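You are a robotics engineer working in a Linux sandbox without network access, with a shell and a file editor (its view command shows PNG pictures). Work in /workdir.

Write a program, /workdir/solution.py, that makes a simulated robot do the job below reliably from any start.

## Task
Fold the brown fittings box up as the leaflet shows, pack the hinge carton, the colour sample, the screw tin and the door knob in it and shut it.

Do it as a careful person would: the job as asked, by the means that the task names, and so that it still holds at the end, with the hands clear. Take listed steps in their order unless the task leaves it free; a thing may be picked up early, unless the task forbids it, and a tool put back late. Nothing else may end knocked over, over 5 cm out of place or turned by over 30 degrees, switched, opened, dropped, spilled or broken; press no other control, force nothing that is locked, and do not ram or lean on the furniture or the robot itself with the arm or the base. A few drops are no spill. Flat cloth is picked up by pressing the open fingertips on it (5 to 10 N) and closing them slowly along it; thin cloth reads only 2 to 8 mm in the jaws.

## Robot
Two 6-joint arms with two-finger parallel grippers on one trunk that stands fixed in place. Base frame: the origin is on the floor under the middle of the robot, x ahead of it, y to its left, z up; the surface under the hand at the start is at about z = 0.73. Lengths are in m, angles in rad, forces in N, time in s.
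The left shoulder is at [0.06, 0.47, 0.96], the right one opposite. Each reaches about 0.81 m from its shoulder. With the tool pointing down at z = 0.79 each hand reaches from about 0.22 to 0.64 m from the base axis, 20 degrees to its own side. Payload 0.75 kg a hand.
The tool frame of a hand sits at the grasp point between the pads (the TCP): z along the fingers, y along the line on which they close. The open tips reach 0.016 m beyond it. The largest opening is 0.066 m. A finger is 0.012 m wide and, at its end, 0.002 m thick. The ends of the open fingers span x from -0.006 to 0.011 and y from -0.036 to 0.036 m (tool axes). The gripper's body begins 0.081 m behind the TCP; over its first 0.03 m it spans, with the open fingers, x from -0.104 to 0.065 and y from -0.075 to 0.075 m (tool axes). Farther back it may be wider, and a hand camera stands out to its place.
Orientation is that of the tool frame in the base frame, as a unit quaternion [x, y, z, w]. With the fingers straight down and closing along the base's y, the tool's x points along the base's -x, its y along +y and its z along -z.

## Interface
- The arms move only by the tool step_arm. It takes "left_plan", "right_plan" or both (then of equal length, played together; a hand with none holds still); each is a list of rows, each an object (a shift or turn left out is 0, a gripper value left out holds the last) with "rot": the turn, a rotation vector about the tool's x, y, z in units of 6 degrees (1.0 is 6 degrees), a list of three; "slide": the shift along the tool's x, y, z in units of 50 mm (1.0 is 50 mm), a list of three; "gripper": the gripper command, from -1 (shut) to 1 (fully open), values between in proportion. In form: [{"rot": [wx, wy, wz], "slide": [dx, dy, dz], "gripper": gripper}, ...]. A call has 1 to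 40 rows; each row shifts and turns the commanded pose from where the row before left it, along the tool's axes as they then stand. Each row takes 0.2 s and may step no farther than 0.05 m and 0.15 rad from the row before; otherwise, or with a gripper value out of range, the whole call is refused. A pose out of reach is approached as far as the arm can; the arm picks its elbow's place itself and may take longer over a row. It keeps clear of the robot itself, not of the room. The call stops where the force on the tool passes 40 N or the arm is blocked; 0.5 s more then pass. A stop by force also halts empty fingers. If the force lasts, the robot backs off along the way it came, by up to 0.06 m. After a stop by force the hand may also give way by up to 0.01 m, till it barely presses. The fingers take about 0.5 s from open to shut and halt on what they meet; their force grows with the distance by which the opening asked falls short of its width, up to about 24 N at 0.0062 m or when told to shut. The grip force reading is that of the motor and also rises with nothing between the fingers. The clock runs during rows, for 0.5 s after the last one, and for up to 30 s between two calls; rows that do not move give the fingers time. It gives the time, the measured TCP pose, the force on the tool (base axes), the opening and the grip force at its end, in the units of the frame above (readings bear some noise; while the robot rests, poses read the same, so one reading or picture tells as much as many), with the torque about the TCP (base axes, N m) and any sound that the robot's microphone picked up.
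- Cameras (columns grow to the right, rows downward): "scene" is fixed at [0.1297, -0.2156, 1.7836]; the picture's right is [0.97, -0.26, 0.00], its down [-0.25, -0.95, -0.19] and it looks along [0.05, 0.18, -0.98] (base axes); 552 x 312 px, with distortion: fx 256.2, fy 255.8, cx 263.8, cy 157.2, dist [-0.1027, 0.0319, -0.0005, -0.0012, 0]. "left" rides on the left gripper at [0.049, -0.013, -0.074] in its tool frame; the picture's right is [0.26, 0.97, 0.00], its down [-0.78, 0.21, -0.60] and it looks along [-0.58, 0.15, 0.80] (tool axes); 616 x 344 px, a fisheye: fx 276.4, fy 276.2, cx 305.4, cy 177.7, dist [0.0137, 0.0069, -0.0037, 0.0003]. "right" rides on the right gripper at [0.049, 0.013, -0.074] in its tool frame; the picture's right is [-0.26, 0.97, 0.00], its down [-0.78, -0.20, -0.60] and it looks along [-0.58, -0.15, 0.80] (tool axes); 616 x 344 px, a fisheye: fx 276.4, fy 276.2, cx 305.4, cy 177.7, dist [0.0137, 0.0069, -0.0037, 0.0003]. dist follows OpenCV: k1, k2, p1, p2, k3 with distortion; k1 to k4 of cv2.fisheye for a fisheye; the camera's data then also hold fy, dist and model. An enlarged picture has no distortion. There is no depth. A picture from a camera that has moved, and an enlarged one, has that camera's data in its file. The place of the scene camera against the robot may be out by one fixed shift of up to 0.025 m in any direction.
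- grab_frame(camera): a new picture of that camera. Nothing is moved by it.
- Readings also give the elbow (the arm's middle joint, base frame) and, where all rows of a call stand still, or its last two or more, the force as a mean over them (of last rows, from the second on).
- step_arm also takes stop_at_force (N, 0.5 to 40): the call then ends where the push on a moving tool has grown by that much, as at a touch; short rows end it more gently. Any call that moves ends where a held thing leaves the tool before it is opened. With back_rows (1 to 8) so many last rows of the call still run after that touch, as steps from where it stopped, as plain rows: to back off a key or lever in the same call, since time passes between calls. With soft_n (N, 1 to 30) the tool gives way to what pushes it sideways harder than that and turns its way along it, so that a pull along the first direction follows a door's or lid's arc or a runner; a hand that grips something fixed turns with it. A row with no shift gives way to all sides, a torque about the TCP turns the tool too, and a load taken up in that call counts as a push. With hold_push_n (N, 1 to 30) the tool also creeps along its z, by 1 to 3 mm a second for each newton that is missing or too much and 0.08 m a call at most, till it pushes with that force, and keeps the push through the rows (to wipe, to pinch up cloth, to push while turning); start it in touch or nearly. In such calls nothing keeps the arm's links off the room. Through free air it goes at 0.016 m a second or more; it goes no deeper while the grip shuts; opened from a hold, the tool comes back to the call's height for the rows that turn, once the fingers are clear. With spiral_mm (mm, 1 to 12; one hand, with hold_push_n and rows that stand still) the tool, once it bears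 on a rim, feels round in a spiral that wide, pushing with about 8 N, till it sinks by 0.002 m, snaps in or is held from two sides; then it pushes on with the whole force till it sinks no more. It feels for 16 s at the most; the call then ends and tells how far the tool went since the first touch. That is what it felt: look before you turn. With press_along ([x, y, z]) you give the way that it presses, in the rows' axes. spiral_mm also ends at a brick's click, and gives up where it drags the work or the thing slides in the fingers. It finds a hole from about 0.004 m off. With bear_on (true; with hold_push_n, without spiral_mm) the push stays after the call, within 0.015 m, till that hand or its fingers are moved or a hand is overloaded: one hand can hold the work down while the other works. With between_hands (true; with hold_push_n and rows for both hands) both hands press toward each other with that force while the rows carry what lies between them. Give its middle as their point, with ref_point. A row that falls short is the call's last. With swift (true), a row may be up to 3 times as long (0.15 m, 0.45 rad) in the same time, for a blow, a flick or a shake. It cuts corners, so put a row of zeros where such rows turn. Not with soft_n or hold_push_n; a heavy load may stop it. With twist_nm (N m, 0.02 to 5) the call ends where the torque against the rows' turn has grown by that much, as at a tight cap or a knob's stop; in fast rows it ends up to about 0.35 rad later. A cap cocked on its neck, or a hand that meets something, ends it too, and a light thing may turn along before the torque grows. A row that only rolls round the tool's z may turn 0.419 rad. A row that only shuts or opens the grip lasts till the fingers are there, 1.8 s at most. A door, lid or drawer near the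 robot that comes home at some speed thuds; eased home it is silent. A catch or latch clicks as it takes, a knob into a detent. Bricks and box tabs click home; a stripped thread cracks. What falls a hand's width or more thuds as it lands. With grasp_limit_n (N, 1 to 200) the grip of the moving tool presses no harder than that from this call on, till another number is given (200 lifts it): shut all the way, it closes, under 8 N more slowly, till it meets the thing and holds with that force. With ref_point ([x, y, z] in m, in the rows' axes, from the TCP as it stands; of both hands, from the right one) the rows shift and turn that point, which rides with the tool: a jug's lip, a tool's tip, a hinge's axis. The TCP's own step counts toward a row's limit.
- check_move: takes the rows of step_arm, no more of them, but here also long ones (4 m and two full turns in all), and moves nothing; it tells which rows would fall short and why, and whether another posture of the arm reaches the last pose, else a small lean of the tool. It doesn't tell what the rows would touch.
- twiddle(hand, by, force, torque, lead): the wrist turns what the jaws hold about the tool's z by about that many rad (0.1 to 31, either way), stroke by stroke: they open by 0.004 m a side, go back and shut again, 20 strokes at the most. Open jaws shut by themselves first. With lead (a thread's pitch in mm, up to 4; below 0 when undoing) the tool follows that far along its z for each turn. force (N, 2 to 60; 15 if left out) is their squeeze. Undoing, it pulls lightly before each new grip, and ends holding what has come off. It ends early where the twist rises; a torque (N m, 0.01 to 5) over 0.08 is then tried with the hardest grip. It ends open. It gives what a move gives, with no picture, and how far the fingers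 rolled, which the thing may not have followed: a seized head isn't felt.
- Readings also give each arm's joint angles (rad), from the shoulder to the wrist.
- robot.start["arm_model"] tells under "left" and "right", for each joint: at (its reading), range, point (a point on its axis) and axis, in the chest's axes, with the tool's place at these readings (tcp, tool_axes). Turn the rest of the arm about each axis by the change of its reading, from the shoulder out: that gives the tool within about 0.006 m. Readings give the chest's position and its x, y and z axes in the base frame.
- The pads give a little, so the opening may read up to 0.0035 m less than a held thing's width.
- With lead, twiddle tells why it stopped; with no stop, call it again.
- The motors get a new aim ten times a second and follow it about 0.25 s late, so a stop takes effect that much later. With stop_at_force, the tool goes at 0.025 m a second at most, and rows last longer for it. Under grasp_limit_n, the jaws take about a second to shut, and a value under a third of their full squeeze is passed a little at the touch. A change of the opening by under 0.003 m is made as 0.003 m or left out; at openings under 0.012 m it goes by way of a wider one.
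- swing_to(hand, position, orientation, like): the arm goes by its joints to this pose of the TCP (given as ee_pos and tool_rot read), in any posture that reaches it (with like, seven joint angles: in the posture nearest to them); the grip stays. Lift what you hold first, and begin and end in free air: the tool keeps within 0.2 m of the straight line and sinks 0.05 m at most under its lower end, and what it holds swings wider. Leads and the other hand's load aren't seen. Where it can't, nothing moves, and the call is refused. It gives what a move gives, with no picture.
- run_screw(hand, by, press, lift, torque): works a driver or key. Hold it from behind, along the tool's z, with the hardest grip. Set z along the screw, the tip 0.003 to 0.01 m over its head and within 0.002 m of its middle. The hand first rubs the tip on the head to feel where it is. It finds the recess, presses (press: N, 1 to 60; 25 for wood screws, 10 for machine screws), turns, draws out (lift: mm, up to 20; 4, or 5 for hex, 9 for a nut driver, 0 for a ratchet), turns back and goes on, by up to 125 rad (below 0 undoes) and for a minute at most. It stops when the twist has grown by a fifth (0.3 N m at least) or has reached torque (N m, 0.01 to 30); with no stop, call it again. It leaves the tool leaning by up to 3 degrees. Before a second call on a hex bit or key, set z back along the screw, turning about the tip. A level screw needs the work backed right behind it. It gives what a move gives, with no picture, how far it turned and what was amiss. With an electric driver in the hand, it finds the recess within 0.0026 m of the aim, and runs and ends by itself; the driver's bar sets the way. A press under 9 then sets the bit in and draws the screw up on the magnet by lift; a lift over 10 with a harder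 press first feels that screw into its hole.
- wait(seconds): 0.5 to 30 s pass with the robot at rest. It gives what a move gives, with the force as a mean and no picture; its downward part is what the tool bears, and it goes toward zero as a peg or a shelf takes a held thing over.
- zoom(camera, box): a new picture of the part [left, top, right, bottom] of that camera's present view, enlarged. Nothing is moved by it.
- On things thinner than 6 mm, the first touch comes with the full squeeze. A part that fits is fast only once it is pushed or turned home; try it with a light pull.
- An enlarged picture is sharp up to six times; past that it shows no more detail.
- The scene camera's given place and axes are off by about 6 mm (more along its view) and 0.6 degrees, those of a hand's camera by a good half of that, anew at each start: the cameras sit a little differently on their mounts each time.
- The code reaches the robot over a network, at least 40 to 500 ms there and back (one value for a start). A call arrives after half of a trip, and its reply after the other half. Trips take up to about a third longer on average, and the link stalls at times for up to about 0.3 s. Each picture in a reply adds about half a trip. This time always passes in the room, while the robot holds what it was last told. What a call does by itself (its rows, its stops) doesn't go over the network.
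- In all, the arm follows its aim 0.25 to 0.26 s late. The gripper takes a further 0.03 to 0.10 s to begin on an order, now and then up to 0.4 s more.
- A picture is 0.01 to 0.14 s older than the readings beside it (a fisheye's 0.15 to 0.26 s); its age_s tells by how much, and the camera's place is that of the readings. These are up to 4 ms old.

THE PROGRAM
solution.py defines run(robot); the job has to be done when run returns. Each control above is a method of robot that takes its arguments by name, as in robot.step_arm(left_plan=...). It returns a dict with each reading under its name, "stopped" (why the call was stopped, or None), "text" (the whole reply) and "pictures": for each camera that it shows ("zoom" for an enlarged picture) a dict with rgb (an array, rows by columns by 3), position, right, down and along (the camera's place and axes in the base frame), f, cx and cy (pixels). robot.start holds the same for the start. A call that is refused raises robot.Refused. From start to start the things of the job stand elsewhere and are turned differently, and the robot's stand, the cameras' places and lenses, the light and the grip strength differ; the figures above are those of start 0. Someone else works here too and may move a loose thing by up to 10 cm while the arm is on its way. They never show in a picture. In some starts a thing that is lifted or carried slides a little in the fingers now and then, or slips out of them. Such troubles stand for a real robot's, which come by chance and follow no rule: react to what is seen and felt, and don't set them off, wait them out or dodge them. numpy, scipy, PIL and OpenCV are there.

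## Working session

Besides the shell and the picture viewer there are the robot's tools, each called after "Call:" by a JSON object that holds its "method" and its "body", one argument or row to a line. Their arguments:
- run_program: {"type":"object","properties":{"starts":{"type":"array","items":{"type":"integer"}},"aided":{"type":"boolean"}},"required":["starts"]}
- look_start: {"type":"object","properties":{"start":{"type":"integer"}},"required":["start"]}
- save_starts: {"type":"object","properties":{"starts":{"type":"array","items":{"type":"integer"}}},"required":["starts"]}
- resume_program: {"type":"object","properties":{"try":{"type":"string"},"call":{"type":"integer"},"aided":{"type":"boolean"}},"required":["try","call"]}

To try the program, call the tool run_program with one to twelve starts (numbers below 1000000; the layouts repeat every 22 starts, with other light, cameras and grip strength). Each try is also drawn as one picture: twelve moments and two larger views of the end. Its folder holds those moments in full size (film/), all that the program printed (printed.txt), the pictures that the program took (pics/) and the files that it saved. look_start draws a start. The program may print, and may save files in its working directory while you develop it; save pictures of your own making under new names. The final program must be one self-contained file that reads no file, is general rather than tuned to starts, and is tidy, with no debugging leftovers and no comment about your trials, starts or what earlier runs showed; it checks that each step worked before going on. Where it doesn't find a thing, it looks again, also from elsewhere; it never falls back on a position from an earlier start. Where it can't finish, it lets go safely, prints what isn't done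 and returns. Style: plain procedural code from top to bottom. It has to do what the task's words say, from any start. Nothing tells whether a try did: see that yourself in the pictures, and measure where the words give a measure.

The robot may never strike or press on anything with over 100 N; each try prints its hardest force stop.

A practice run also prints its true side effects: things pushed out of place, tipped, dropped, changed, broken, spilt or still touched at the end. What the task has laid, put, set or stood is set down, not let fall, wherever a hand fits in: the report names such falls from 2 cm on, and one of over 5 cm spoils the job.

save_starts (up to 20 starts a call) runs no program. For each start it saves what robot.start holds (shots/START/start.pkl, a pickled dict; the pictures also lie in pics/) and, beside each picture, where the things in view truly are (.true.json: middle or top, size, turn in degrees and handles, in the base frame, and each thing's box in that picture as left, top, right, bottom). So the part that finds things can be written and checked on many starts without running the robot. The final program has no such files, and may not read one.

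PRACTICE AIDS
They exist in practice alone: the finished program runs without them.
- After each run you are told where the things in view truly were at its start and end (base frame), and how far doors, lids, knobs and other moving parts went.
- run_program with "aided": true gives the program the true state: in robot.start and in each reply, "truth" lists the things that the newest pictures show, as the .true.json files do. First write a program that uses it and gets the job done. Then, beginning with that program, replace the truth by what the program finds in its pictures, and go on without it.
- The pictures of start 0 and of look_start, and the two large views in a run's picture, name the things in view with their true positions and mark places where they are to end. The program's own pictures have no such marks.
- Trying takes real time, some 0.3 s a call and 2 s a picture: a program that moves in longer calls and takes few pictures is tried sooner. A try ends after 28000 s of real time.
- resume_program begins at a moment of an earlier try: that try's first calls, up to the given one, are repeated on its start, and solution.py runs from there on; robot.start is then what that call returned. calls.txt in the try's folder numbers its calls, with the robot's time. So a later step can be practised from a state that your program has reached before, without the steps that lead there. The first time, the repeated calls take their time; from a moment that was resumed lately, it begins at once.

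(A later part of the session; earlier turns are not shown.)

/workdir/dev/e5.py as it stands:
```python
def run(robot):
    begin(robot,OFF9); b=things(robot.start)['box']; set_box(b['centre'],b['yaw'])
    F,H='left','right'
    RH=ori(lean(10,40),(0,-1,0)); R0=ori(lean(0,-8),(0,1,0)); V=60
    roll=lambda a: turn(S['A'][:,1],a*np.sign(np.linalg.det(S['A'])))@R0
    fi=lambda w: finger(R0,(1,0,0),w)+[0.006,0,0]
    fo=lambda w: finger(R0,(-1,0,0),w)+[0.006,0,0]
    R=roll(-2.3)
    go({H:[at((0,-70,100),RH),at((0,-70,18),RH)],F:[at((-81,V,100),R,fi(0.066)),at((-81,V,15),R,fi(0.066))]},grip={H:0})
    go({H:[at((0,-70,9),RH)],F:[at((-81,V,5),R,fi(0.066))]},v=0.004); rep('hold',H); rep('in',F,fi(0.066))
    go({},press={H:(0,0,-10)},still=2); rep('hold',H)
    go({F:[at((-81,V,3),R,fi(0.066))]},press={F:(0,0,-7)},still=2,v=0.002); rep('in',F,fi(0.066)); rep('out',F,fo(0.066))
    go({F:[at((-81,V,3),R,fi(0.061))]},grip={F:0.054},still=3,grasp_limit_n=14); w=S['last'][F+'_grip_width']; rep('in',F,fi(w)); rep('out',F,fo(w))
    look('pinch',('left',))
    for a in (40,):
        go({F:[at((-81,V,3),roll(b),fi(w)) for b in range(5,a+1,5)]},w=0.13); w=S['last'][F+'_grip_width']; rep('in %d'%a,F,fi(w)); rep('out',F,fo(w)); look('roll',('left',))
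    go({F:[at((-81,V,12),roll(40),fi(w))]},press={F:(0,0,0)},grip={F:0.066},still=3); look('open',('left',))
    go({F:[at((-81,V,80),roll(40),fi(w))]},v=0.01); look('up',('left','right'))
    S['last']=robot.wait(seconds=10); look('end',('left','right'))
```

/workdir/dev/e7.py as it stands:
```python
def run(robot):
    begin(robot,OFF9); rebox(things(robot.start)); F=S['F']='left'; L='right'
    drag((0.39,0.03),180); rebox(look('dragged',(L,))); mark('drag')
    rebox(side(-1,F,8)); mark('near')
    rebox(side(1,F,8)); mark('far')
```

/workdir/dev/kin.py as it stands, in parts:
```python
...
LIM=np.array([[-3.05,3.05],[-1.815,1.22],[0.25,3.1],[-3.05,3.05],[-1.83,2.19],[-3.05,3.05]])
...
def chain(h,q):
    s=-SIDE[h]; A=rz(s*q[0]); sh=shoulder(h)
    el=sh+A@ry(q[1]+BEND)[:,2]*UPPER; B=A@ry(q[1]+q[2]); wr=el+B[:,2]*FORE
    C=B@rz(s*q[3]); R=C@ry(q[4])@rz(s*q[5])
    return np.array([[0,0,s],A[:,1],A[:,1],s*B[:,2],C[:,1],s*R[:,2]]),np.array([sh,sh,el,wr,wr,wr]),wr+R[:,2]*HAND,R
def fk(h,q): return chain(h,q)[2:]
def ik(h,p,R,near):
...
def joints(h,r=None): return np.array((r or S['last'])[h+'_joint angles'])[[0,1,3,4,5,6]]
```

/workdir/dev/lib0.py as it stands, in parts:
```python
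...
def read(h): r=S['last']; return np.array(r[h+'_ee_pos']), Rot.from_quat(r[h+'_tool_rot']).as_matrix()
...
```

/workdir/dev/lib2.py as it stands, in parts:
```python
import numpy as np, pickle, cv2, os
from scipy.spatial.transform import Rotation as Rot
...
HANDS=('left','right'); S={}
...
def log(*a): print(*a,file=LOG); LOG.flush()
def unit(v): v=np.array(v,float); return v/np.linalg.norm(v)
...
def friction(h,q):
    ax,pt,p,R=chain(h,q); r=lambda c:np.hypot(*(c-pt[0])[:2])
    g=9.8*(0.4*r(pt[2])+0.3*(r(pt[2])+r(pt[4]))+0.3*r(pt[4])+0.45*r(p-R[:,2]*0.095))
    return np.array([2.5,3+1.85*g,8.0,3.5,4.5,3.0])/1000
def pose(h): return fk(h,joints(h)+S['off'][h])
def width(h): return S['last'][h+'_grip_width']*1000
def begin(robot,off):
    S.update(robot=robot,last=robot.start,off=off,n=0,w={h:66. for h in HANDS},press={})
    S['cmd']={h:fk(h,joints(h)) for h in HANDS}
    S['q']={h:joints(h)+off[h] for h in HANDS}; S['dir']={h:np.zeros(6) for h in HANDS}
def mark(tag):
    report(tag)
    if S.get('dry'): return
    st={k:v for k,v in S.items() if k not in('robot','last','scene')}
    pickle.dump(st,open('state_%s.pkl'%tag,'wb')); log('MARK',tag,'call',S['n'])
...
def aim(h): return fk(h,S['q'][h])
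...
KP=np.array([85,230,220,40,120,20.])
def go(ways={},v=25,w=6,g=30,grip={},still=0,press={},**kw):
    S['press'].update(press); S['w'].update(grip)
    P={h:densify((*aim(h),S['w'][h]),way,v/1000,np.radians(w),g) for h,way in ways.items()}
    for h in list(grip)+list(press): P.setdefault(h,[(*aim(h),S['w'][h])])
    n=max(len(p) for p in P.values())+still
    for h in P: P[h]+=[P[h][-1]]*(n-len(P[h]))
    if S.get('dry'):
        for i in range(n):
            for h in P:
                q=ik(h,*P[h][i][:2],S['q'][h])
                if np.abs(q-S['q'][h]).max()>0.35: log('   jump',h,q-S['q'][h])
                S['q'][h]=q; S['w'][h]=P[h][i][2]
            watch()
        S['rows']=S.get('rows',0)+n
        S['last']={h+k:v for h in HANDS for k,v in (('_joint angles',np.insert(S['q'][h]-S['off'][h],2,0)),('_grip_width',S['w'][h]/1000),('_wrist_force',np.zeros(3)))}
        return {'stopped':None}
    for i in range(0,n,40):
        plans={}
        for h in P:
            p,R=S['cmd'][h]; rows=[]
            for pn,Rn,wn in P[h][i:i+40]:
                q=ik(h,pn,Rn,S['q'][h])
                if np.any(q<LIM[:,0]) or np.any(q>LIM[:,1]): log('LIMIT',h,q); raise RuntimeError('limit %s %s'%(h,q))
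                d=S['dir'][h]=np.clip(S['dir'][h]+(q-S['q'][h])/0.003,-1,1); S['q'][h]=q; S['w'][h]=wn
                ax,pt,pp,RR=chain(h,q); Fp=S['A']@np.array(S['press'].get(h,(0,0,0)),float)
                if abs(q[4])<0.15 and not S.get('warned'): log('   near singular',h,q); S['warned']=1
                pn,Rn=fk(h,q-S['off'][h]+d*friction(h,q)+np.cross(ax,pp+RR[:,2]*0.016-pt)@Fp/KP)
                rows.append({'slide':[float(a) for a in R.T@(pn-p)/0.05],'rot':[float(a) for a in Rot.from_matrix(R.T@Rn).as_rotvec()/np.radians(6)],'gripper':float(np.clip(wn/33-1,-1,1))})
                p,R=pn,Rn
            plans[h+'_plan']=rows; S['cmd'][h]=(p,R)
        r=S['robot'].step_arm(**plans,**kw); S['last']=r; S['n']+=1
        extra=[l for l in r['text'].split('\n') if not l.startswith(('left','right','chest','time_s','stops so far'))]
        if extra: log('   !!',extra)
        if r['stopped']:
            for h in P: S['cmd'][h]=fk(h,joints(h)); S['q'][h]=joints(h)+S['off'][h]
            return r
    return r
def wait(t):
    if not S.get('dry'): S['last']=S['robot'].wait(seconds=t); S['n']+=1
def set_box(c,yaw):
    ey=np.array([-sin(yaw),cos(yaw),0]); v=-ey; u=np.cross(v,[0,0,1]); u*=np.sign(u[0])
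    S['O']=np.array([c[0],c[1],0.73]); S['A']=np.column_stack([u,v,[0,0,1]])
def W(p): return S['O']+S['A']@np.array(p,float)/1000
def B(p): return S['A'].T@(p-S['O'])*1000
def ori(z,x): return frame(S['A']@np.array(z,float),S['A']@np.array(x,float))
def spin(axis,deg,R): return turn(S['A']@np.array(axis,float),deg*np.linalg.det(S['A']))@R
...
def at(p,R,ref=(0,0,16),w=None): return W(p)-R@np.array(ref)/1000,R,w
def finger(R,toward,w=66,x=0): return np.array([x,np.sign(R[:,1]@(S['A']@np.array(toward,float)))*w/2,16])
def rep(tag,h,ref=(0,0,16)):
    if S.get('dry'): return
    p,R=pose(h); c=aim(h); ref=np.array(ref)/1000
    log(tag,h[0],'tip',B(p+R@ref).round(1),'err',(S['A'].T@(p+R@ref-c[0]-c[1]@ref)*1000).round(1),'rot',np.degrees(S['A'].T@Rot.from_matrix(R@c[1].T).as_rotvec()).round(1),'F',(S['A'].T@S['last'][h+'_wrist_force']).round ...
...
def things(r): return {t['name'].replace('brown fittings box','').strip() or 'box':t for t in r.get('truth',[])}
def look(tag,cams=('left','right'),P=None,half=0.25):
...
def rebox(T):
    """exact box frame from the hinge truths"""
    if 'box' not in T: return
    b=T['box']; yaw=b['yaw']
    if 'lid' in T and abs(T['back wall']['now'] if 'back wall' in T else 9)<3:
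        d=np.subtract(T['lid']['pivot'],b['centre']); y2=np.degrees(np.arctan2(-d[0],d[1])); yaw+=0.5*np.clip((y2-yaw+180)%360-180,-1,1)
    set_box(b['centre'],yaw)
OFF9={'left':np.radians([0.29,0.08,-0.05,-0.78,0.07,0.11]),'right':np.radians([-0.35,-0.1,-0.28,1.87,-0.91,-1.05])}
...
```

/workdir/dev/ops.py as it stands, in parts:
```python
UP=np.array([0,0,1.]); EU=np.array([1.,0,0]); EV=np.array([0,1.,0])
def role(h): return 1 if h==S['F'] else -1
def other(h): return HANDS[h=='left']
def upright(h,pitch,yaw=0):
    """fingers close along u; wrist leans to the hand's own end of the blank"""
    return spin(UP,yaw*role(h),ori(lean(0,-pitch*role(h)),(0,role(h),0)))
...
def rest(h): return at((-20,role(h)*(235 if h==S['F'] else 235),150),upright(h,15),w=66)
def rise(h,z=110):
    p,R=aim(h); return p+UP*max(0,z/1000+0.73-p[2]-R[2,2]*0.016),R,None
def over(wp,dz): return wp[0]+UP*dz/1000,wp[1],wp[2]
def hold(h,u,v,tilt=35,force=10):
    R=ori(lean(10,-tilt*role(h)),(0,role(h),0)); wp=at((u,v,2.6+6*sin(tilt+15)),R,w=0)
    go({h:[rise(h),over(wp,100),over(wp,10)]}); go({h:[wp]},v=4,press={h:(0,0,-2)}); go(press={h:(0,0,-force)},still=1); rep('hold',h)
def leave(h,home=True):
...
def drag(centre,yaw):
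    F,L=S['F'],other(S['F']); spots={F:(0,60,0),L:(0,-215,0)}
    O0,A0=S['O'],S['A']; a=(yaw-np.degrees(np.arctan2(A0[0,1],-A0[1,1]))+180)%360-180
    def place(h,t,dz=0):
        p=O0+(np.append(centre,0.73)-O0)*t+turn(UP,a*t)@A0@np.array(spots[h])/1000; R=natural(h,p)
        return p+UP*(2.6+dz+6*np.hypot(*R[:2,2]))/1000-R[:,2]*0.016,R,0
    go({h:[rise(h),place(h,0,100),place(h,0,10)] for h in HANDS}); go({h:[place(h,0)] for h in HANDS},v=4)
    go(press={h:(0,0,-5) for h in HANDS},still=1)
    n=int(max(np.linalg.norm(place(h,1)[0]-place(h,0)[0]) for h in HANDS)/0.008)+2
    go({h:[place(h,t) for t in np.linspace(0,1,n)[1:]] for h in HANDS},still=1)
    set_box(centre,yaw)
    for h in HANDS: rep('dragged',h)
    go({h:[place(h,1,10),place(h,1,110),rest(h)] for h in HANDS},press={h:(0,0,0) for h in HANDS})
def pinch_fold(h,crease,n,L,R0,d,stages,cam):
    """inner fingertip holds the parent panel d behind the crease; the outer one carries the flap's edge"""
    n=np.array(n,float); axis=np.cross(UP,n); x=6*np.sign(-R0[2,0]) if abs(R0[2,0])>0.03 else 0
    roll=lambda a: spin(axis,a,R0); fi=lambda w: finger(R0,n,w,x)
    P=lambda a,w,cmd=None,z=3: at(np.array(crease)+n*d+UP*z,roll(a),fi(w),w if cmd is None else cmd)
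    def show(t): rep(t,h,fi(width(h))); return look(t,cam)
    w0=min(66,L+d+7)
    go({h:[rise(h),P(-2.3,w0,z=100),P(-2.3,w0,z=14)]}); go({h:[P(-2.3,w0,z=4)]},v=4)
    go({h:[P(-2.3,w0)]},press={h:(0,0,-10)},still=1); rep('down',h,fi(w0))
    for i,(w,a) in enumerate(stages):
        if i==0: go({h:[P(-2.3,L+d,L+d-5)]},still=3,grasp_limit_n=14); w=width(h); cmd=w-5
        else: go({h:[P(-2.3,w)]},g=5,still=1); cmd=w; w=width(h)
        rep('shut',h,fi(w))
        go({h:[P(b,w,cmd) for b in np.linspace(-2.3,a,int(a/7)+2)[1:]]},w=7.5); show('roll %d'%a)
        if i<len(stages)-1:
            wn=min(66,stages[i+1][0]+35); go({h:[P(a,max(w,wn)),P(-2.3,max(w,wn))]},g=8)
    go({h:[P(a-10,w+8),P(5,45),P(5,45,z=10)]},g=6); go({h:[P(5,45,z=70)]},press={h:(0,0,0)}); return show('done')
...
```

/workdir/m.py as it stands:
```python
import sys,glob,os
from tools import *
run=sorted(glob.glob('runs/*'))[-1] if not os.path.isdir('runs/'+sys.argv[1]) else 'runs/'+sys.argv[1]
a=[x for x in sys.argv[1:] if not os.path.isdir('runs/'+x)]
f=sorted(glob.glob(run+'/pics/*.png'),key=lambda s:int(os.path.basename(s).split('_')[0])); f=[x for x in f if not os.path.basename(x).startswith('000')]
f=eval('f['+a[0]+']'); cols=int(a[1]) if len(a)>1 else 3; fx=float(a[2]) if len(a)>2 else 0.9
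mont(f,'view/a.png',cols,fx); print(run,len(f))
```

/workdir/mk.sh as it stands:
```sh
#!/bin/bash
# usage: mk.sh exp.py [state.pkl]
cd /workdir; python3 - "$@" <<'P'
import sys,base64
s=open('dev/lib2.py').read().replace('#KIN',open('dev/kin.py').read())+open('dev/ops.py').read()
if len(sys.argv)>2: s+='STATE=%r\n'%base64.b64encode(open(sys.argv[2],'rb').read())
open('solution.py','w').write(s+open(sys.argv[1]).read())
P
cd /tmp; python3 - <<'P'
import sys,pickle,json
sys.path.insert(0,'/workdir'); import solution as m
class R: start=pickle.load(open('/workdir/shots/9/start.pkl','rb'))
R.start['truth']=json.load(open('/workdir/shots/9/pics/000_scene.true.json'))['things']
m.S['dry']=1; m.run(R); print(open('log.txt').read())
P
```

```bash
cd /workdir; cat $(ls -d runs/* | tail -1)/log.txt; python3 m.py : 4 0.7
```

```text
dragged l tip [ 7.2 65.7  2.8] err [7.2 5.7 0.2] rot [ 0.1 -0.2  0.5] F [ 2.  0. -1.] w 0.0
dragged r tip [   4.1 -216.6    3.9] err [ 4.1 -1.6  1.3] rot [-0.  -0.4  0. ] F [6. 4. 1.] w 0.0
#6 dragged box [0.408, 0.039, 0.732] -178.0 0 
MARK drag call 6
down l tip [-81.4  56.4   3.3] err [-0.4  1.4  0.3] rot [ 0.6 -0.  -0.5] F [-3.  6. 26.] w 65.9
shut l tip [-82.3  55.5   3.6] err [-1.   0.5  0.6] rot [ 0.5 -0.  -0.3] F [-7.  9. 23.] w 60.8
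roll 32 l tip [-82.4  55.5   4.1] err [-0.   0.5  0.3] rot [ 0.4 -0.4 -0.8] F [-6.  7. 21.] w 57.5
#12 roll 32 box [0.408, 0.039, 0.731] -178.0 0 rs=41.1
shut l tip [-85.1  54.7   3.4] err [-5.2 -0.3  0.4] rot [ 0.8  0.1 -0.3] F [-10.  10.  24.] w 56.2
   !! ['stopped in row 8 (left hand): the force on the tool passed its limit at 40 N (the readings are from after the stop); the commanded pose is now the measured one']
roll 50 l tip [-83.8  53.8   4.4] err [-0.  0.  0.] rot [0. 0. 0.] F [ 5. -2.  4.] w 54.3
#16 roll 50 box [0.408, 0.038, 0.731] -177.0 0 rs=60.0
shut l tip [-96.   46.1   4. ] err [-19.6  -8.9   0.9] rot [ 0.3 -0.2 -1.6] F [-12.   4.  24.] w 19.2
roll 50 l tip [-98.7  47.9   4. ] err [-13.9  -7.1  -3.5] rot [ 0.3 -0.5 -1.8] F [-8. -1. 14.] w 7.3
#20 roll 50 box [0.438, 0.029, 0.733] -179.0 1 rfe=1.2 rlw=0.7 rs=0.8
done l tip [-83.4  55.5  67.1] err [-2.2  0.5 -2.9] rot [ 0.4 -0.7 -0.3] F [-1.  0. -4.] w 44.6
#23 done box [0.447, 0.038, 0.732] 180.0 0 rfe=1.2 rlw=0.8 rs=11.5
MARK near call 23
LIMIT left [ 0.6276  1.2358  0.1961  0.1396  1.6622 -0.9244]
runs/018_start9 5
```

```bash
cd /workdir; python3 - <<'E'
s=open('dev/ops.py').read()
i=s.index('def pinch_fold')
s=s[:i]+'''def pinch_fold(h,crease,n,L,R0,d,cam,top=50,last=(9,50),stages=5):
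    """inner fingertip holds the parent panel d behind the crease; the outer one carries the flap's edge"""
    n=np.array(n,float); axis=np.cross(UP,n); x=6*np.sign(-R0[2,0]) if abs(R0[2,0])>0.03 else 0
    tip=np.array(crease)+n*d+UP*3
    def P(a,w,cmd=None,z=0): return at(tip+UP*z,spin(axis,a,R0),finger(R0,n,w+4*(a>0),x)) [:2]+(w if cmd is None else cmd,) if a<=0 else at(tip+UP*z+n*2,spin(axis,a,R0),finger(R0,n,w+4,x),w if cmd is None else cmd)
    def show(t): rep(t,h,finger(R0,n,width(h),x)); return look(t,cam)
    def rolled(a0,a,w,cmd): return [P(b,w,cmd) for b in np.linspace(a0,a,int(abs(a-a0)/6)+2)[1:]]
    w0=min(66,L+d+7)
    go({h:[rise(h),P(-2.3,w0,z=100),P(-2.3,w0,z=11)]}); go({h:[P(-2.3,w0,z=1)]},v=4)
    go({h:[P(-2.3,w0)]},press={h:(0,0,-8)},still=1); rep('down',h,finger(R0,n,w0,x))
    go({h:[P(-2.3,L+d,L+d-5)]},still=3,grasp_limit_n=10); w=width(h); rep('shut',h,finger(R0,n,w,x))
    for i in range(stages):
        go({h:rolled(-2.3,top,w,w-3)},w=6.1); show('roll')
        go({h:[P(top,w0)]+rolled(top,0,w0,w0)},g=6,w=6.1,grasp_limit_n=6)
        wp=L*cos(48)+d; go({h:[P(0,wp)]},g=5,still=3); w=width(h); show('shut')
        if w<wp+3: break
        tip=tip+n*(w-wp)/2
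    go({h:[P(0,last[0])]},g=5,still=1); show('closed'); w=width(h)
    go({h:rolled(0,last[1],w,w)},w=6.1); show('over')
    go({h:rolled(last[1],10,w,w)+[P(5,45),P(5,45,z=8)]},g=6); go({h:[P(5,45,z=70)]},press={h:(0,0,0)}); return show('done')
def side(s,h,pitch):
    return pinch_fold(h,(s*91.5,role(h)*55,0),(-s,0,0),51,upright(h,pitch),10.5,(other(h),))
'''
s=s.replace("go(press={h:(0,0,-5) for h in HANDS},still=1)","go(press={h:(0,0,-9) for h in HANDS},still=1)")
s=s.replace("""    def P(a,w,cmd=None,z=0): return at(tip+UP*z,spin(axis,a,R0),finger(R0,n,w+4*(a>0),x)) [:2]+(w if cmd is None else cmd,) if a<=0 else at(tip+UP*z+n*2,spin(axis,a,R0),finger(R0,n,w+4,x),w if cmd is None else cmd)""",
"""    def P(a,w,cmd=None,z=0): return at(tip+UP*z+n*2,spin(axis,a,R0),finger(R0,n,w+4,x),w if cmd is None else cmd)""")
open('dev/ops.py','w').write(s)
s=open('dev/lib2.py').read()
s=s.replace("""        if r['stopped']:
""","""        if r['stopped']:
            if 'stop_at_force' not in kw: raise RuntimeError(r['stopped'])
""")
open('dev/lib2.py','w').write(s)
E
./mk.sh dev/e7.py
```

```text
== drag {} rows 44
== near {'ltable': 10, 'llim': 11} rows 87
== far {'ltable': 10, 'llim': 12} rows 88
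```

Call:
{"method": "run_program", "body": {
  "starts": [9],
  "aided": true
}}

```text
start 9: the program crashed; ended at 62 s after 34 calls; force stops 0; side effects: kit box is still touched; picture: runs/019_start9/film.png
truly, at the start (base frame, m): brown fittings box middle [0.454, 0.073, 0.731], turned -175.0 degrees; hinge carton middle [0.514, -0.366, 0.741], turned 147.0 degrees; brown fittings box inside top [0.455, 0.072, 0.733], turned -175.0 degrees; colour sample middle [0.332, -0.374, 0.739], turned 44.0 degrees; screw tin middle [0.626, 0.203, 0.74], turned -38.0 degrees; door knob middle [0.569, 0.41, 0.741], turned 113.0 degrees; brown fittings box right front ear middle [0.328, 0.175, 0.731], turned to -0.0 degrees (shut 90.0, open 0.0); brown fittings box front wall middle [0.444, 0.185, 0.731], turned to -0.0 degrees (shut 90.0, open 0.0); brown fittings box wall top middle [0.442, 0.214, 0.731], turned to -0.0 degrees (shut 90.0, open 0.0); brown fittings box inner wall middle [0.439, 0.242, 0.731], turned to -0.0 degrees (shut 90.0, open 0.0); brown fittings box right lid wing middle [0.368, -0.158, 0.731], turned to 0.0 degrees (shut 90.0, open 0.0); brown fittings box right side middle [0.338, 0.063, 0.731], turned to 0.0 degrees (shut 90.0, open 0.0); brown fittings box lid middle [0.474, -0.145, 0.731], turned to 0.0 degrees (shut 90.0, open 0.0); brown fittings box right back ear middle [0.348, -0.048, 0.731], turned to 0.0 degrees (shut 90.0, open 0.0); brown fittings box lid flap middle [0.483, -0.247, 0.731], turned to 0.0 degrees (shut 90.0, open 0.0); brown fittings box back wall middle [0.464, -0.038, 0.731], turned to -0.0 degrees (shut 90.0, open 0.0)
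truly, at the end (base frame, m): brown fittings box middle [0.42, 0.04, 0.731], turned -179.0 degrees; hinge carton middle [0.514, -0.366, 0.741], turned 147.0 degrees; brown fittings box inside top [0.42, 0.039, 0.733], turned -179.0 degrees; colour sample middle [0.332, -0.374, 0.739], turned 44.0 degrees; screw tin middle [0.626, 0.203, 0.74], turned -38.0 degrees; door knob middle [0.569, 0.41, 0.741], turned 113.0 degrees; brown fittings box left side middle [0.537, 0.041, 0.732], turned to 0.0 degrees (shut 90.0, open 0.0); brown fittings box left front ear middle [0.536, 0.154, 0.732], turned to 0.0 degrees (shut 90.0, open 0.0); brown fittings box front wall middle [0.419, 0.153, 0.732], turned to 0.0 degrees (shut 90.0, open 0.0); brown fittings box wall top middle [0.419, 0.182, 0.732], turned to -0.0 degrees (shut 90.0, open 0.0); brown fittings box inner wall middle [0.418, 0.21, 0.732], turned to -0.0 degrees (shut 90.0, open 0.0); brown fittings box left back ear middle [0.538, -0.07, 0.732], turned to 0.0 degrees (shut 90.0, open 0.0); brown fittings box right lid wing middle [0.315, -0.183, 0.732], turned to 0.0 degrees (shut 90.0, open 0.0); brown fittings box lid middle [0.422, -0.179, 0.731], turned to -0.0 degrees (shut 90.0, open 0.0); brown fittings box lid flap middle [0.423, -0.281, 0.732], turned to 0.0 degrees (shut 90.0, open 0.0); brown fittings box back wall middle [0.421, -0.072, 0.731], turned to -0.0 degrees (shut 90.0, open 0.0)
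truly, parts that move: brown fittings box right front ear turns from 90 (shut) to 0 (open) degrees: -0 at the start, -0 to -0 on the way, 0 at the end; brown fittings box front wall turns from 90 (shut) to 0 (open) degrees: -0 at the start, -0 to 0.1 on the way, 0 at the end; brown fittings box wall top turns from 90 (shut) to 0 (open) degrees: -0 at the start, -0 to -0 on the way, -0 at the end; brown fittings box inner wall turns from 90 (shut) to 0 (open) degrees: -0 at the start, -0 to -0 on the way, -0 at the end; brown fittings box right lid wing turns from 90 (shut) to 0 (open) degrees: 0 at the start, 0 to 0 on the way, 0 at the end; brown fittings box right side turns from 90 (shut) to 0 (open) degrees: 0 at the start, 0 to 126.2 on the way, 64.4 at the end; brown fittings box lid turns from 90 (shut) to 0 (open) degrees: 0 at the start, -0.1 to 0 on the way, -0 at the end; brown fittings box right back ear turns from 90 (shut) to 0 (open) degrees: 0 at the start, 0 to 0 on the way, 0 at the end
Traceback (most recent call last):
  File "solution.py", line 235, in run
    rebox(side(1,F,8)); mark('far')
          ~~~~^^^^^^^
  File "solution.py", line 230, in side
    return pinch_fold(h,(s*91.5,role(h)*55,0),(-s,0,0),51,upright(h,pitch),10.5,(other(h),))
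  File "solution.py", line 218, in pinch_fold
    go({h:[P(-2.3,w0)]},press={h:(0,0,-8)},still=1); rep('down',h,finger(R0,n,w0,x))
    ~~^^^^^^^^^^^^^^^^^^^^^^^^^^^^^^^^^^^^^^^^^^^^^
  File "solution.py", line 89, in go
    if np.any(q<LIM[:,0]) or np.any(q>LIM[:,1]): log('LIMIT',h,q); raise RuntimeError('limit %s %s'%(h,q))
                                                                   ^^^^^^^^^^^^^^^^^^^^^^^^^^^^^^^^^^^^^^^
RuntimeError: limit left [ 0.6283  1.2213  0.5528  0.1406  1.3192 -0.9678]
```

```bash
cd /workdir; cat $(ls -d runs/* | tail -1)/log.txt; python3 m.py : 4 0.7
```

```text
dragged l tip [13.  71.4  3.4] err [13.  11.4  0.8] rot [ 0.3 -0.4  1.2] F [5. 1. 5.] w 0.0
dragged r tip [   3.4 -216.8    3.6] err [ 3.4 -1.8  1. ] rot [-0.2 -0.1 -0. ] F [7. 5. 6.] w 0.0
#6 dragged box [0.407, 0.04, 0.732] -179.0 0 
MARK drag call 6
down l tip [-81.4  56.8   3.5] err [-0.4  1.8  0.5] rot [ 0.5 -0.  -0.3] F [-4.  5. 29.] w 65.9
shut l tip [-82.4  55.9   3.4] err [-1.5  0.9  0.5] rot [ 0.6 -0.1 -0.4] F [-8.  9. 23.] w 61.6
roll l tip [-81.3  56.4   4.1] err [ 0.5  1.4 -2.2] rot [ 0.3 -0.3 -0.4] F [-5.  5. 15.] w 57.0
#12 roll box [0.407, 0.039, 0.731] -179.0 0 rs=9.0
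shut l tip [-80.6  53.2   3.3] err [-7.2 -1.8  0.3] rot [ 0.6  0.1 -0.6] F [-10.   8.  21.] w 59.7
#15 shut box [0.41, 0.037, 0.732] -179.0 0 rs=9.6
roll l tip [-78.4  53.2   4.4] err [-3.9 -1.8 -2.2] rot [ 0.2 -0.1 -1.1] F [-6.  3. 15.] w 54.3
#17 roll box [0.41, 0.037, 0.732] -179.0 0 rs=25.2
shut l tip [-76.7  51.7   3.2] err [-7.5 -3.3  0.2] rot [ 0.7  0.1 -0.8] F [-8.  7. 20.] w 53.2
#20 shut box [0.414, 0.036, 0.732] -179.0 0 rs=26.4
roll l tip [-74.9  52.7   4.2] err [-5.3 -2.3 -1.6] rot [ 0.5  0.3 -1.2] F [-7.  4. 17.] w 49.7
#22 roll box [0.415, 0.036, 0.731] -179.0 0 rs=75.3
shut l tip [-74.8  53.    3. ] err [-6. -2.  0.] rot [ 0.7  0.3 -0.8] F [-8.  8. 21.] w 45.4
#25 shut box [0.417, 0.036, 0.731] -179.0 0 rs=40.2
closed l tip [-72.3  51.7   3.5] err [-5.8 -3.3  0.5] rot [ 0.6  0.3 -0.9] F [-7.  6. 20.] w 14.3
#27 closed box [0.419, 0.035, 0.731] -179.0 0 rs=82.6
over l tip [-70.2  51.9   4.1] err [-1.3 -3.1 -0.9] rot [-0.2 -0.3 -0.6] F [-5.  2. 18.] w 13.2
#29 over box [0.42, 0.034, 0.731] -179.0 0 rs=126.2
done l tip [-69.   56.   71.2] err [ 0.3  1.  -2. ] rot [ 0.8 -0.1 -0.1] F [-1.  0. -3.] w 44.6
#32 done box [0.42, 0.04, 0.732] -180.0 0 rs=64.4
MARK near call 32
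LIMIT left [ 0.6283  1.2213  0.5528  0.1406  1.3192 -0.9678]
runs/019_start9 10
```

```bash
cd /workdir; python3 - <<'E'
s=open('dev/ops.py').read()
i=s.index("    for i in range(stages):"); j=s.index("def side(")
s=s[:i]+'''    for i in range(stages):
        go({h:rolled(-2.3,top,w,w-8)},w=6.1); show('roll')
        go({h:[P(top,width(h)),P(top,w0)]+rolled(top,0,w0,w0)},g=6,w=6.1,grasp_limit_n=7)
        wp=L*cos(44)+d; go({h:[P(0,w0-8,wp-4)]},still=3); w=width(h); show('shut')
        p,R=pose(h); tip[:2]=(B(p+R@finger(R0,n,w,x)/1000))[:2]
        if w<wp: break
    go({h:[P(0,w,w),P(0,last[0])]},g=5,still=1); show('closed'); w=width(h)
    go({h:rolled(0,last[1],w-2,last[0])},w=6.1,grasp_limit_n=10); show('over'); w=width(h)
    go({h:rolled(last[1],10,w,w+4)+[P(5,45),P(5,45,z=8)]},g=6); go({h:[P(5,45,z=70)]},press={h:(0,0,0)}); return show('done')
'''+s[j:]
s=s.replace("last=(9,50)","last=(7,52)")
s=s.replace("""    go({h:[place(h,1,10),place(h,1,110),rest(h)] for h in HANDS},press={h:(0,0,0) for h in HANDS})""","""    go(press={h:(0,0,-3) for h in HANDS},still=1); go(press={h:(0,0,0) for h in HANDS})
    for h in HANDS: rep('eased',h)
    go({h:[place(h,1,10),place(h,1,110),rest(h)] for h in HANDS})""").replace("(0,0,-9)","(0,0,-7)")
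s+='''
def ear(s,h,pitch=15,z=30):
    """sweeps the ear at hand h's end of side s round, then pinches it flat against the side"""
    e=role(h); R=upright(h,pitch); n=np.array([-s,0,0.]); C=np.array([s*91.5,e*83.3,z])
    P=lambda a,b,w,dz=0: at(C+n*a+EV*e*b+UP*dz,R,finger(R,n,w),w)
    def show(t): rep(t,h,finger(R,n,width(h))); return look(t,(h,))
    go({h:[rise(h),P(-36,35,10,70),P(-36,35,10)]}); show('start')
    go({h:[P(0,35,10),P(15,25,30),P(30,5,66)]},v=8,g=12); show('swept')
    go({h:[P(31,-25,66)]},v=8); show('behind')
    go({h:[P(1,-25,0)]},g=8,still=2,grasp_limit_n=10); show('pinched')
    go({h:[P(33,-25,66),P(33,-25,66,70)]},g=10); return show('done')
'''
open('dev/ops.py','w').write(s)
E
cat > dev/e7.py <<'E'
def run(robot):
    begin(robot,OFF9); rebox(things(robot.start)); F=S['F']='left'; L='right'
    for i in range(2):
        drag((0.385,0.04),180); rebox(look('dragged',(L,)))
        if np.linalg.norm(S['O'][:2]-(0.385,0.04))<0.008: break
    mark('drag')
    rebox(side(1,F,8)); mark('far')
    rebox(side(-1,F,8)); mark('near')
    hold(L,0,-45); rebox(look('held',(L,))); mark('hold')
    rebox(ear(1,F)); mark('ear1')
    rebox(ear(-1,F)); mark('ear2')
E
./mk.sh dev/e7.py
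```

```text
== drag {} rows 47
== far {'ltable': 5, 'llim': 17} rows 87
== near {'ltable': 5, 'llim': 13} rows 87
== hold {'hands': 14, 'rq4': 15} rows 18
== ear1 {'hands': 17, 'rq4': 15} rows 51
== ear2 {'hands': 11, 'lplat': 18, 'lq4': 19, 'rq4': 15} rows 49
```

```bash
cd /workdir; sed -i 's/P(0,35,10),P(15,25,30),P(30,5,66)/P(0,32,10),P(13,22,30),P(22,5,58)/; s/P(31,-25,66)/P(20,-25,56)/' dev/ops.py; ./mk.sh dev/e7.py
```

```text
== drag {} rows 47
== far {'ltable': 5, 'llim': 17} rows 87
== near {'ltable': 5, 'llim': 13} rows 87
== hold {'hands': 14, 'rq4': 15} rows 18
== ear1 {'hands': 17, 'rq4': 15} rows 49
== ear2 {'hands': 11, 'lplat': 18, 'lq4': 19, 'rq4': 15} rows 47
```

Call:
{"method": "run_program", "body": {
  "starts": [9],
  "aided": true
}}

```text
start 9: the program crashed; ended at 101 s after 57 calls; force stops 0; side effects: kit box is still touched; picture: runs/020_start9/film.png
truly, at the start (base frame, m): brown fittings box middle [0.454, 0.073, 0.731], turned -175.0 degrees; hinge carton middle [0.514, -0.366, 0.741], turned 147.0 degrees; brown fittings box inside top [0.455, 0.072, 0.733], turned -175.0 degrees; colour sample middle [0.332, -0.374, 0.739], turned 44.0 degrees; screw tin middle [0.626, 0.203, 0.74], turned -38.0 degrees; door knob middle [0.569, 0.41, 0.741], turned 113.0 degrees; brown fittings box right front ear middle [0.328, 0.175, 0.731], turned to -0.0 degrees (shut 90.0, open 0.0); brown fittings box front wall middle [0.444, 0.185, 0.731], turned to -0.0 degrees (shut 90.0, open 0.0); brown fittings box wall top middle [0.442, 0.214, 0.731], turned to -0.0 degrees (shut 90.0, open 0.0); brown fittings box inner wall middle [0.439, 0.242, 0.731], turned to -0.0 degrees (shut 90.0, open 0.0); brown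 fittings box right lid wing middle [0.368, -0.158, 0.731], turned to 0.0 degrees (shut 90.0, open 0.0); brown fittings box right side middle [0.338, 0.063, 0.731], turned to 0.0 degrees (shut 90.0, open 0.0); brown fittings box lid middle [0.474, -0.145, 0.731], turned to 0.0 degrees (shut 90.0, open 0.0); brown fittings box right back ear middle [0.348, -0.048, 0.731], turned to 0.0 degrees (shut 90.0, open 0.0); brown fittings box lid flap middle [0.483, -0.247, 0.731], turned to 0.0 degrees (shut 90.0, open 0.0); brown fittings box back wall middle [0.464, -0.038, 0.731], turned to -0.0 degrees (shut 90.0, open 0.0)
truly, at the end (base frame, m): brown fittings box middle [0.392, 0.048, 0.731], turned 180.0 degrees; hinge carton middle [0.514, -0.366, 0.741], turned 147.0 degrees; brown fittings box inside top [0.392, 0.046, 0.733], turned 180.0 degrees; colour sample middle [0.332, -0.374, 0.739], turned 44.0 degrees; screw tin middle [0.626, 0.203, 0.74], turned -38.0 degrees; door knob middle [0.569, 0.41, 0.741], turned 113.0 degrees; brown fittings box right side middle [0.277, 0.048, 0.742], turned to 24.4 degrees (shut 90.0, open 0.0); brown fittings box right front ear middle [0.277, 0.16, 0.742], turned to 0.0 degrees (shut 90.0, open 0.0); brown fittings box front wall middle [0.392, 0.16, 0.732], turned to 0.2 degrees (shut 90.0, open 0.0); brown fittings box wall top middle [0.392, 0.189, 0.732], turned to -0.0 degrees (shut 90.0, open 0.0); brown fittings box inner wall middle [0.392, 0.218, 0.732], turned to 0.0 degrees (shut 90.0, open 0.0); brown fittings box right back ear middle [0.277, -0.064, 0.742], turned to 0.0 degrees (shut 90.0, open 0.0); brown fittings box lid middle [0.392, -0.171, 0.732], turned to -0.1 degrees (shut 90.0, open 0.0);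 brown fittings box lid flap middle [0.392, -0.274, 0.732], turned to 0.0 degrees (shut 90.0, open 0.0); brown fittings box right lid wing middle [0.285, -0.175, 0.732], turned to 0.1 degrees (shut 90.0, open 0.0); brown fittings box back wall middle [0.392, -0.064, 0.732], turned to 0.1 degrees (shut 90.0, open 0.0)
truly, parts that move: brown fittings box right front ear turns from 90 (shut) to 0 (open) degrees: -0 at the start, -0 to -0 on the way, 0 at the end; brown fittings box front wall turns from 90 (shut) to 0 (open) degrees: -0 at the start, -0 to 0.2 on the way, 0.2 at the end; brown fittings box wall top turns from 90 (shut) to 0 (open) degrees: -0 at the start, -0 to -0 on the way, -0 at the end; brown fittings box inner wall turns from 90 (shut) to 0 (open) degrees: -0 at the start, -0 to -0 on the way, 0 at the end; brown fittings box right lid wing turns from 90 (shut) to 0 (open) degrees: 0 at the start, 0 to 0.1 on the way, 0.1 at the end; brown fittings box right side turns from 90 (shut) to 0 (open) degrees: 0 at the start, 0 to 24.4 on the way, 24.4 at the end; brown fittings box lid turns from 90 (shut) to 0 (open) degrees: 0 at the start, -0.1 to 0 on the way, -0.1 at the end; brown fittings box right back ear turns from 90 (shut) to 0 (open) degrees: 0 at the start, 0 to 0 on the way, 0 at the end
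Traceback (most recent call last):
  File "solution.py", line 251, in run
    rebox(side(-1,F,8)); mark('near')
          ~~~~^^^^^^^^
  File "solution.py", line 232, in side
    return pinch_fold(h,(s*91.5,role(h)*55,0),(-s,0,0),51,upright(h,pitch),10.5,(other(h),))
  File "solution.py", line 223, in pinch_fold
    go({h:rolled(-2.3,top,w,w-8)},w=6.1); show('roll')
    ~~^^^^^^^^^^^^^^^^^^^^^^^^^^^^^^^^^^
  File "solution.py", line 101, in go
    if 'stop_at_force' not in kw: raise RuntimeError(r['stopped'])
                                  ^^^^^^^^^^^^^^^^^^^^^^^^^^^^^^^^
RuntimeError: stopped in row 9 (left hand): the held thing left the tool; the commanded pose is now the measured one
```

```bash
cd /workdir; cat $(ls -d runs/* | tail -1)/log.txt; python3 m.py -11: 4 0.7
```

```text
dragged l tip [12.7 70.7  2.8] err [12.7 10.7  0.2] rot [ 0.3 -0.   1.5] F [ 6. -0.  6.] w 0.0
dragged r tip [   4.1 -217.6    3.3] err [ 4.1 -2.6  0.7] rot [-0.1 -0.3 -0. ] F [7. 4. 4.] w 0.0
eased l tip [ 1.7 60.5  3.1] err [1.7 0.5 0.5] rot [-0.1 -0.3 -0.1] F [ 6. -6.  0.] w 0.0
eased r tip [  -0.8 -215.7    3.4] err [-0.8 -0.7  0.8] rot [-0.3  0.   0.5] F [ 3.  2. -2.] w 0.0
#8 dragged box [0.401, 0.045, 0.732] -178.0 0 
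dragged l tip [ 8.3 65.8  3.1] err [8.3 5.8 0.5] rot [ 0.  -0.4  0.7] F [ 7. -5.  6.] w 0.0
dragged r tip [   3.3 -216.1    3.8] err [ 3.3 -1.1  1.2] rot [ 0.1 -0.4 -0.4] F [5. 2. 2.] w 0.0
eased l tip [-1.  59.6  3.1] err [-1.  -0.4  0.5] rot [ 0.3 -0.3 -0.4] F [ 3. -4.  1.] w 0.0
eased r tip [  -0.5 -216.1    3.2] err [-0.5 -1.1  0.6] rot [-0.3 -0.  -0. ] F [ 1.  1. -2.] w 0.0
#16 dragged box [0.396, 0.043, 0.732] -180.0 0 
MARK drag call 16
down l tip [78.7 56.1  3. ] err [-2.3  1.1  0.1] rot [0.6 0.8 0.9] F [-15.  12.  26.] w 63.7
shut l tip [84.1 56.   2.2] err [ 1.4  1.  -0.7] rot [0.2 0.5 0.9] F [ 8. -4.  9.] w 58.1
roll l tip [84.  56.1  4. ] err [ 0.8  1.1 -4.1] rot [0.  0.5 1. ] F [ 1. -1. 15.] w 48.9
#22 roll box [0.396, 0.043, 0.732] -180.0 0 
shut l tip [86.7 56.2  3.6] err [1.8 1.2 0.6] rot [0.1 0.1 0.4] F [-2.  2.  6.] w 50.2
#25 shut box [0.395, 0.044, 0.732] 180.0 0 
roll l tip [88.6 55.9  4.3] err [-0.1 -0.2 -3.5] rot [0.4 0.3 0.6] F [ 0.  0. 14.] w 41.6
#27 roll box [0.393, 0.044, 0.732] -180.0 0 
shut l tip [90.4 54.   2.7] err [-1.2 -2.1 -0.3] rot [0.1 0.3 0.3] F [ 6. -4. 11.] w 48.1
#30 shut box [0.393, 0.044, 0.732] -180.0 0 
roll l tip [90.  53.2  3.6] err [-2.4 -0.8 -4.2] rot [ 0.5  0.2 -0.2] F [ 1. -1. 14.] w 39.7
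#32 roll box [0.394, 0.044, 0.732] -180.0 0 
shut l tip [92.9 51.3  2.8] err [-2.4 -2.7 -0.2] rot [0.  0.5 0.1] F [ 4. -3.  7.] w 48.3
#35 shut box [0.396, 0.045, 0.732] 180.0 0 
roll l tip [92.5 50.1  3.6] err [-2.4 -1.2 -4.3] rot [0.4 0.7 0.1] F [-0. -1. 13.] w 39.7
#37 roll box [0.396, 0.045, 0.732] 180.0 0 
shut l tip [94.3 48.8  3. ] err [-3.8 -2.5 -0. ] rot [-0.   0.3 -0.2] F [ 2. -3.  9.] w 47.5
#40 shut box [0.396, 0.046, 0.732] 180.0 0 
roll l tip [95.9 49.4  4.3] err [-0.2  0.6 -3.3] rot [-0.4  0.5  1.1] F [-0. -2. 14.] w 39.4
#42 roll box [0.395, 0.047, 0.732] -180.0 0 
shut l tip [98.8 48.7  2.9] err [-1.4 -0.1 -0.1] rot [ 0.3  0.2 -0. ] F [ 1. -0. 10.] w 46.2
#45 shut box [0.398, 0.046, 0.732] 180.0 0 
closed l tip [100.8  48.8   4. ] err [2.8 0.1 1. ] rot [-0.  -0.2  0.3] F [ 5. -2.  6.] w 8.6
#47 closed box [0.396, 0.047, 0.732] 180.0 0 
over l tip [99.1 47.9  4.3] err [ 1.  -0.9 -0.4] rot [-0.2  0.2  0.9] F [-2.  1. 17.] w 6.2
#49 over box [0.395, 0.047, 0.731] 180.0 0 
done l tip [98.8 51.  66.3] err [ 0.   2.3 -6.8] rot [0.7 0.7 0.3] F [ 2. -1. -4.] w 45.1
#52 done box [0.391, 0.049, 0.732] 180.0 0 
MARK far call 52
down l tip [-81.6  55.    4.3] err [-0.6 -0.   1.3] rot [ 0.2 -0.3 -0. ] F [-3.  5. 20.] w 64.0
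shut l tip [-83.2  55.5   3.6] err [-1.3  0.5  0.8] rot [ 0.6 -0.  -0. ] F [-6.  6. 21.] w 59.7
   !! ['stopped in row 9 (left hand): the held thing left the tool; the commanded pose is now the measured one']
runs/020_start9 11
```

```bash
cd /workdir; python3 - <<'E'
s=open('dev/lib2.py').read()
s=s.replace("S['dir']={h:np.zeros(6) for h in HANDS}","""S['dir']={h:np.zeros(6) for h in HANDS}
    for k,v in (('trim',0),('sag',0),('fric',1)): S[k]={h:np.full(6,float(v)) for h in HANDS}""")
i=s.index("    for i in range(0,n,40):\n        plans={}"); j=s.index("def wait(t)")
s=s[:i]+'''    for h in P:
        ws=[r[2] for r in P[h]]
        for i in range(n-2,-1,-1):
            if abs(ws[i]-ws[i+1])<3.2 : ws[i]=ws[i+1]
        P[h]=[(p,R,wn) for (p,R,_),wn in zip(P[h],ws)]
    i=0
    while i<n:
        plans={}
        for h in P:
            p,R=S['cmd'][h]; rows=[]
            for pn,Rn,wn in P[h][i:i+40]:
                q=ik(h,pn,Rn,S['q'][h])
                if np.any(q<LIM[:,0]) or np.any(q>LIM[:,1]): log('LIMIT',h,q); raise RuntimeError('limit %s %s'%(h,q))
                dq=q-S['q'][h]; S['trim'][h]*=np.exp(-np.abs(dq)/0.1)
                d=S['dir'][h]=np.clip(S['dir'][h]+dq/0.003,-1,1); S['q'][h]=q; S['w'][h]=wn
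                ax,pt,pp,RR=chain(h,q); Fp=S['A']@np.array(S['press'].get(h,(0,0,0)),float)
                pn,Rn=fk(h,q-S['off'][h]+d*friction(h,q)*S['fric'][h]+S['sag'][h]+S['trim'][h]+np.cross(ax,pp+RR[:,2]*0.016-pt)@Fp/KP)
                rv=Rot.from_matrix(R.T@Rn).as_rotvec(); sl=R.T@(pn-p)
                k=min(1,0.148/max(np.linalg.norm(rv),1e-9),0.049/max(np.linalg.norm(sl),1e-9)); rv*=k; sl*=k
                rows.append({'slide':[float(a) for a in sl/0.05],'rot':[float(a) for a in rv/np.radians(6)],'gripper':float(np.clip(wn/33-1,-1,1))})
                p,R=p+R@sl,R@Rot.from_rotvec(rv).as_matrix()
            plans[h+'_plan']=rows; S['cmd'][h]=(p,R)
        r=S['robot'].step_arm(**plans,**kw); S['last']=r; S['n']+=1
        extra=[l for l in r['text'].split('\\n') if not l.startswith(('left','right','chest','time_s','stops so far'))]
        if extra: log('   !!',extra)
        if r['stopped']:
            for h in P: S['cmd'][h]=fk(h,joints(h)); S['q'][h]=joints(h)+S['off'][h]
            if 'left the tool' in r['stopped']: i+=int(re.search(r'row (\\d+)',r['stopped']).group(1))-1; continue
            if 'stop_at_force' not in kw: raise RuntimeError(r['stopped'])
            return r
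        i+=40
    for h in P:
        if free and not np.any(S['press'].get(h,0)):
            e=np.clip(S['q'][h]-S['off'][h]-joints(h)+S['trim'][h],-0.01,0.01); d=S['dir'][h]; m=np.abs(d)>0.99
            log('     e',h[0],(e*1000).round(1),d.round(),S['fric'][h].round(2),(S['sag'][h]*1000).round(1))
            S['fric'][h]+=m*0.25*e*d/friction(h,S['q'][h]); S['sag'][h]+=m*0.25*e
    return r
def settle(h,tol=0.8):
    for i in range(3):
        err=(pose(h)[0]-aim(h)[0])*1000
        if S.get('dry') or np.hypot(*err[:2])<tol and abs(err[2])<2*tol: return
        e=S['q'][h]-S['off'][h]-joints(h); back=(e*S['dir'][h]<0)&(np.abs(e)>0.002)
        S['trim'][h]+=e*(e*S['dir'][h]>=0); S['dir'][h]=np.where(back,np.sign(e),S['dir'][h])
        go(grip={h:S['w'][h]}); log('     settle',err.round(1),((pose(h)[0]-aim(h)[0])*1000).round(1))
'''+s[j:]
s=s.replace("press={},**kw):","press={},free=False,**kw):").replace("import numpy as np, pickle, cv2, os","import numpy as np, pickle, cv2, os, re")
open('dev/lib2.py','w').write(s)
s=open('dev/ops.py').read()
s=s.replace("P(-2.3,w0,z=11)]}); go({h:[P(-2.3,w0,z=1)]},v=4)","P(-2.3,w0,z=15),P(-2.3,w0,z=6)]},still=1,free=True); settle(h); go({h:[P(-2.3,w0,z=0)]},v=3)")
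s=s.replace("over(wp,10)]}); go","over(wp,10)]},free=True); go").replace("place(h,0,10)] for h in HANDS})","place(h,0,10)] for h in HANDS},free=True)").replace("rest(h)] for h in HANDS})","rest(h)] for h in HANDS},free=True)").replace("press={h:(0,0,0)}); return show","press={h:(0,0,0)},free=True); return show")
s=s.replace("""    O0,A0=S['O'],S['A'];""","""    O0,A0=S['O'],S['A']; centre=np.array(centre)+0.008*unit(centre-O0[:2]);""").replace("(0,0,-7)","(0,0,-9)")
open('dev/ops.py','w').write(s)
E
./mk.sh dev/e7.py
```

```text
== drag {} rows 48
== far {'ltable': 5, 'llim': 18} rows 88
== near {'ltable': 5, 'llim': 14} rows 88
== hold {'hands': 14, 'rq4': 15} rows 18
== ear1 {'hands': 17, 'rq4': 15} rows 49
== ear2 {'hands': 11, 'lplat': 16, 'lq4': 19, 'rq4': 15} rows 47
```

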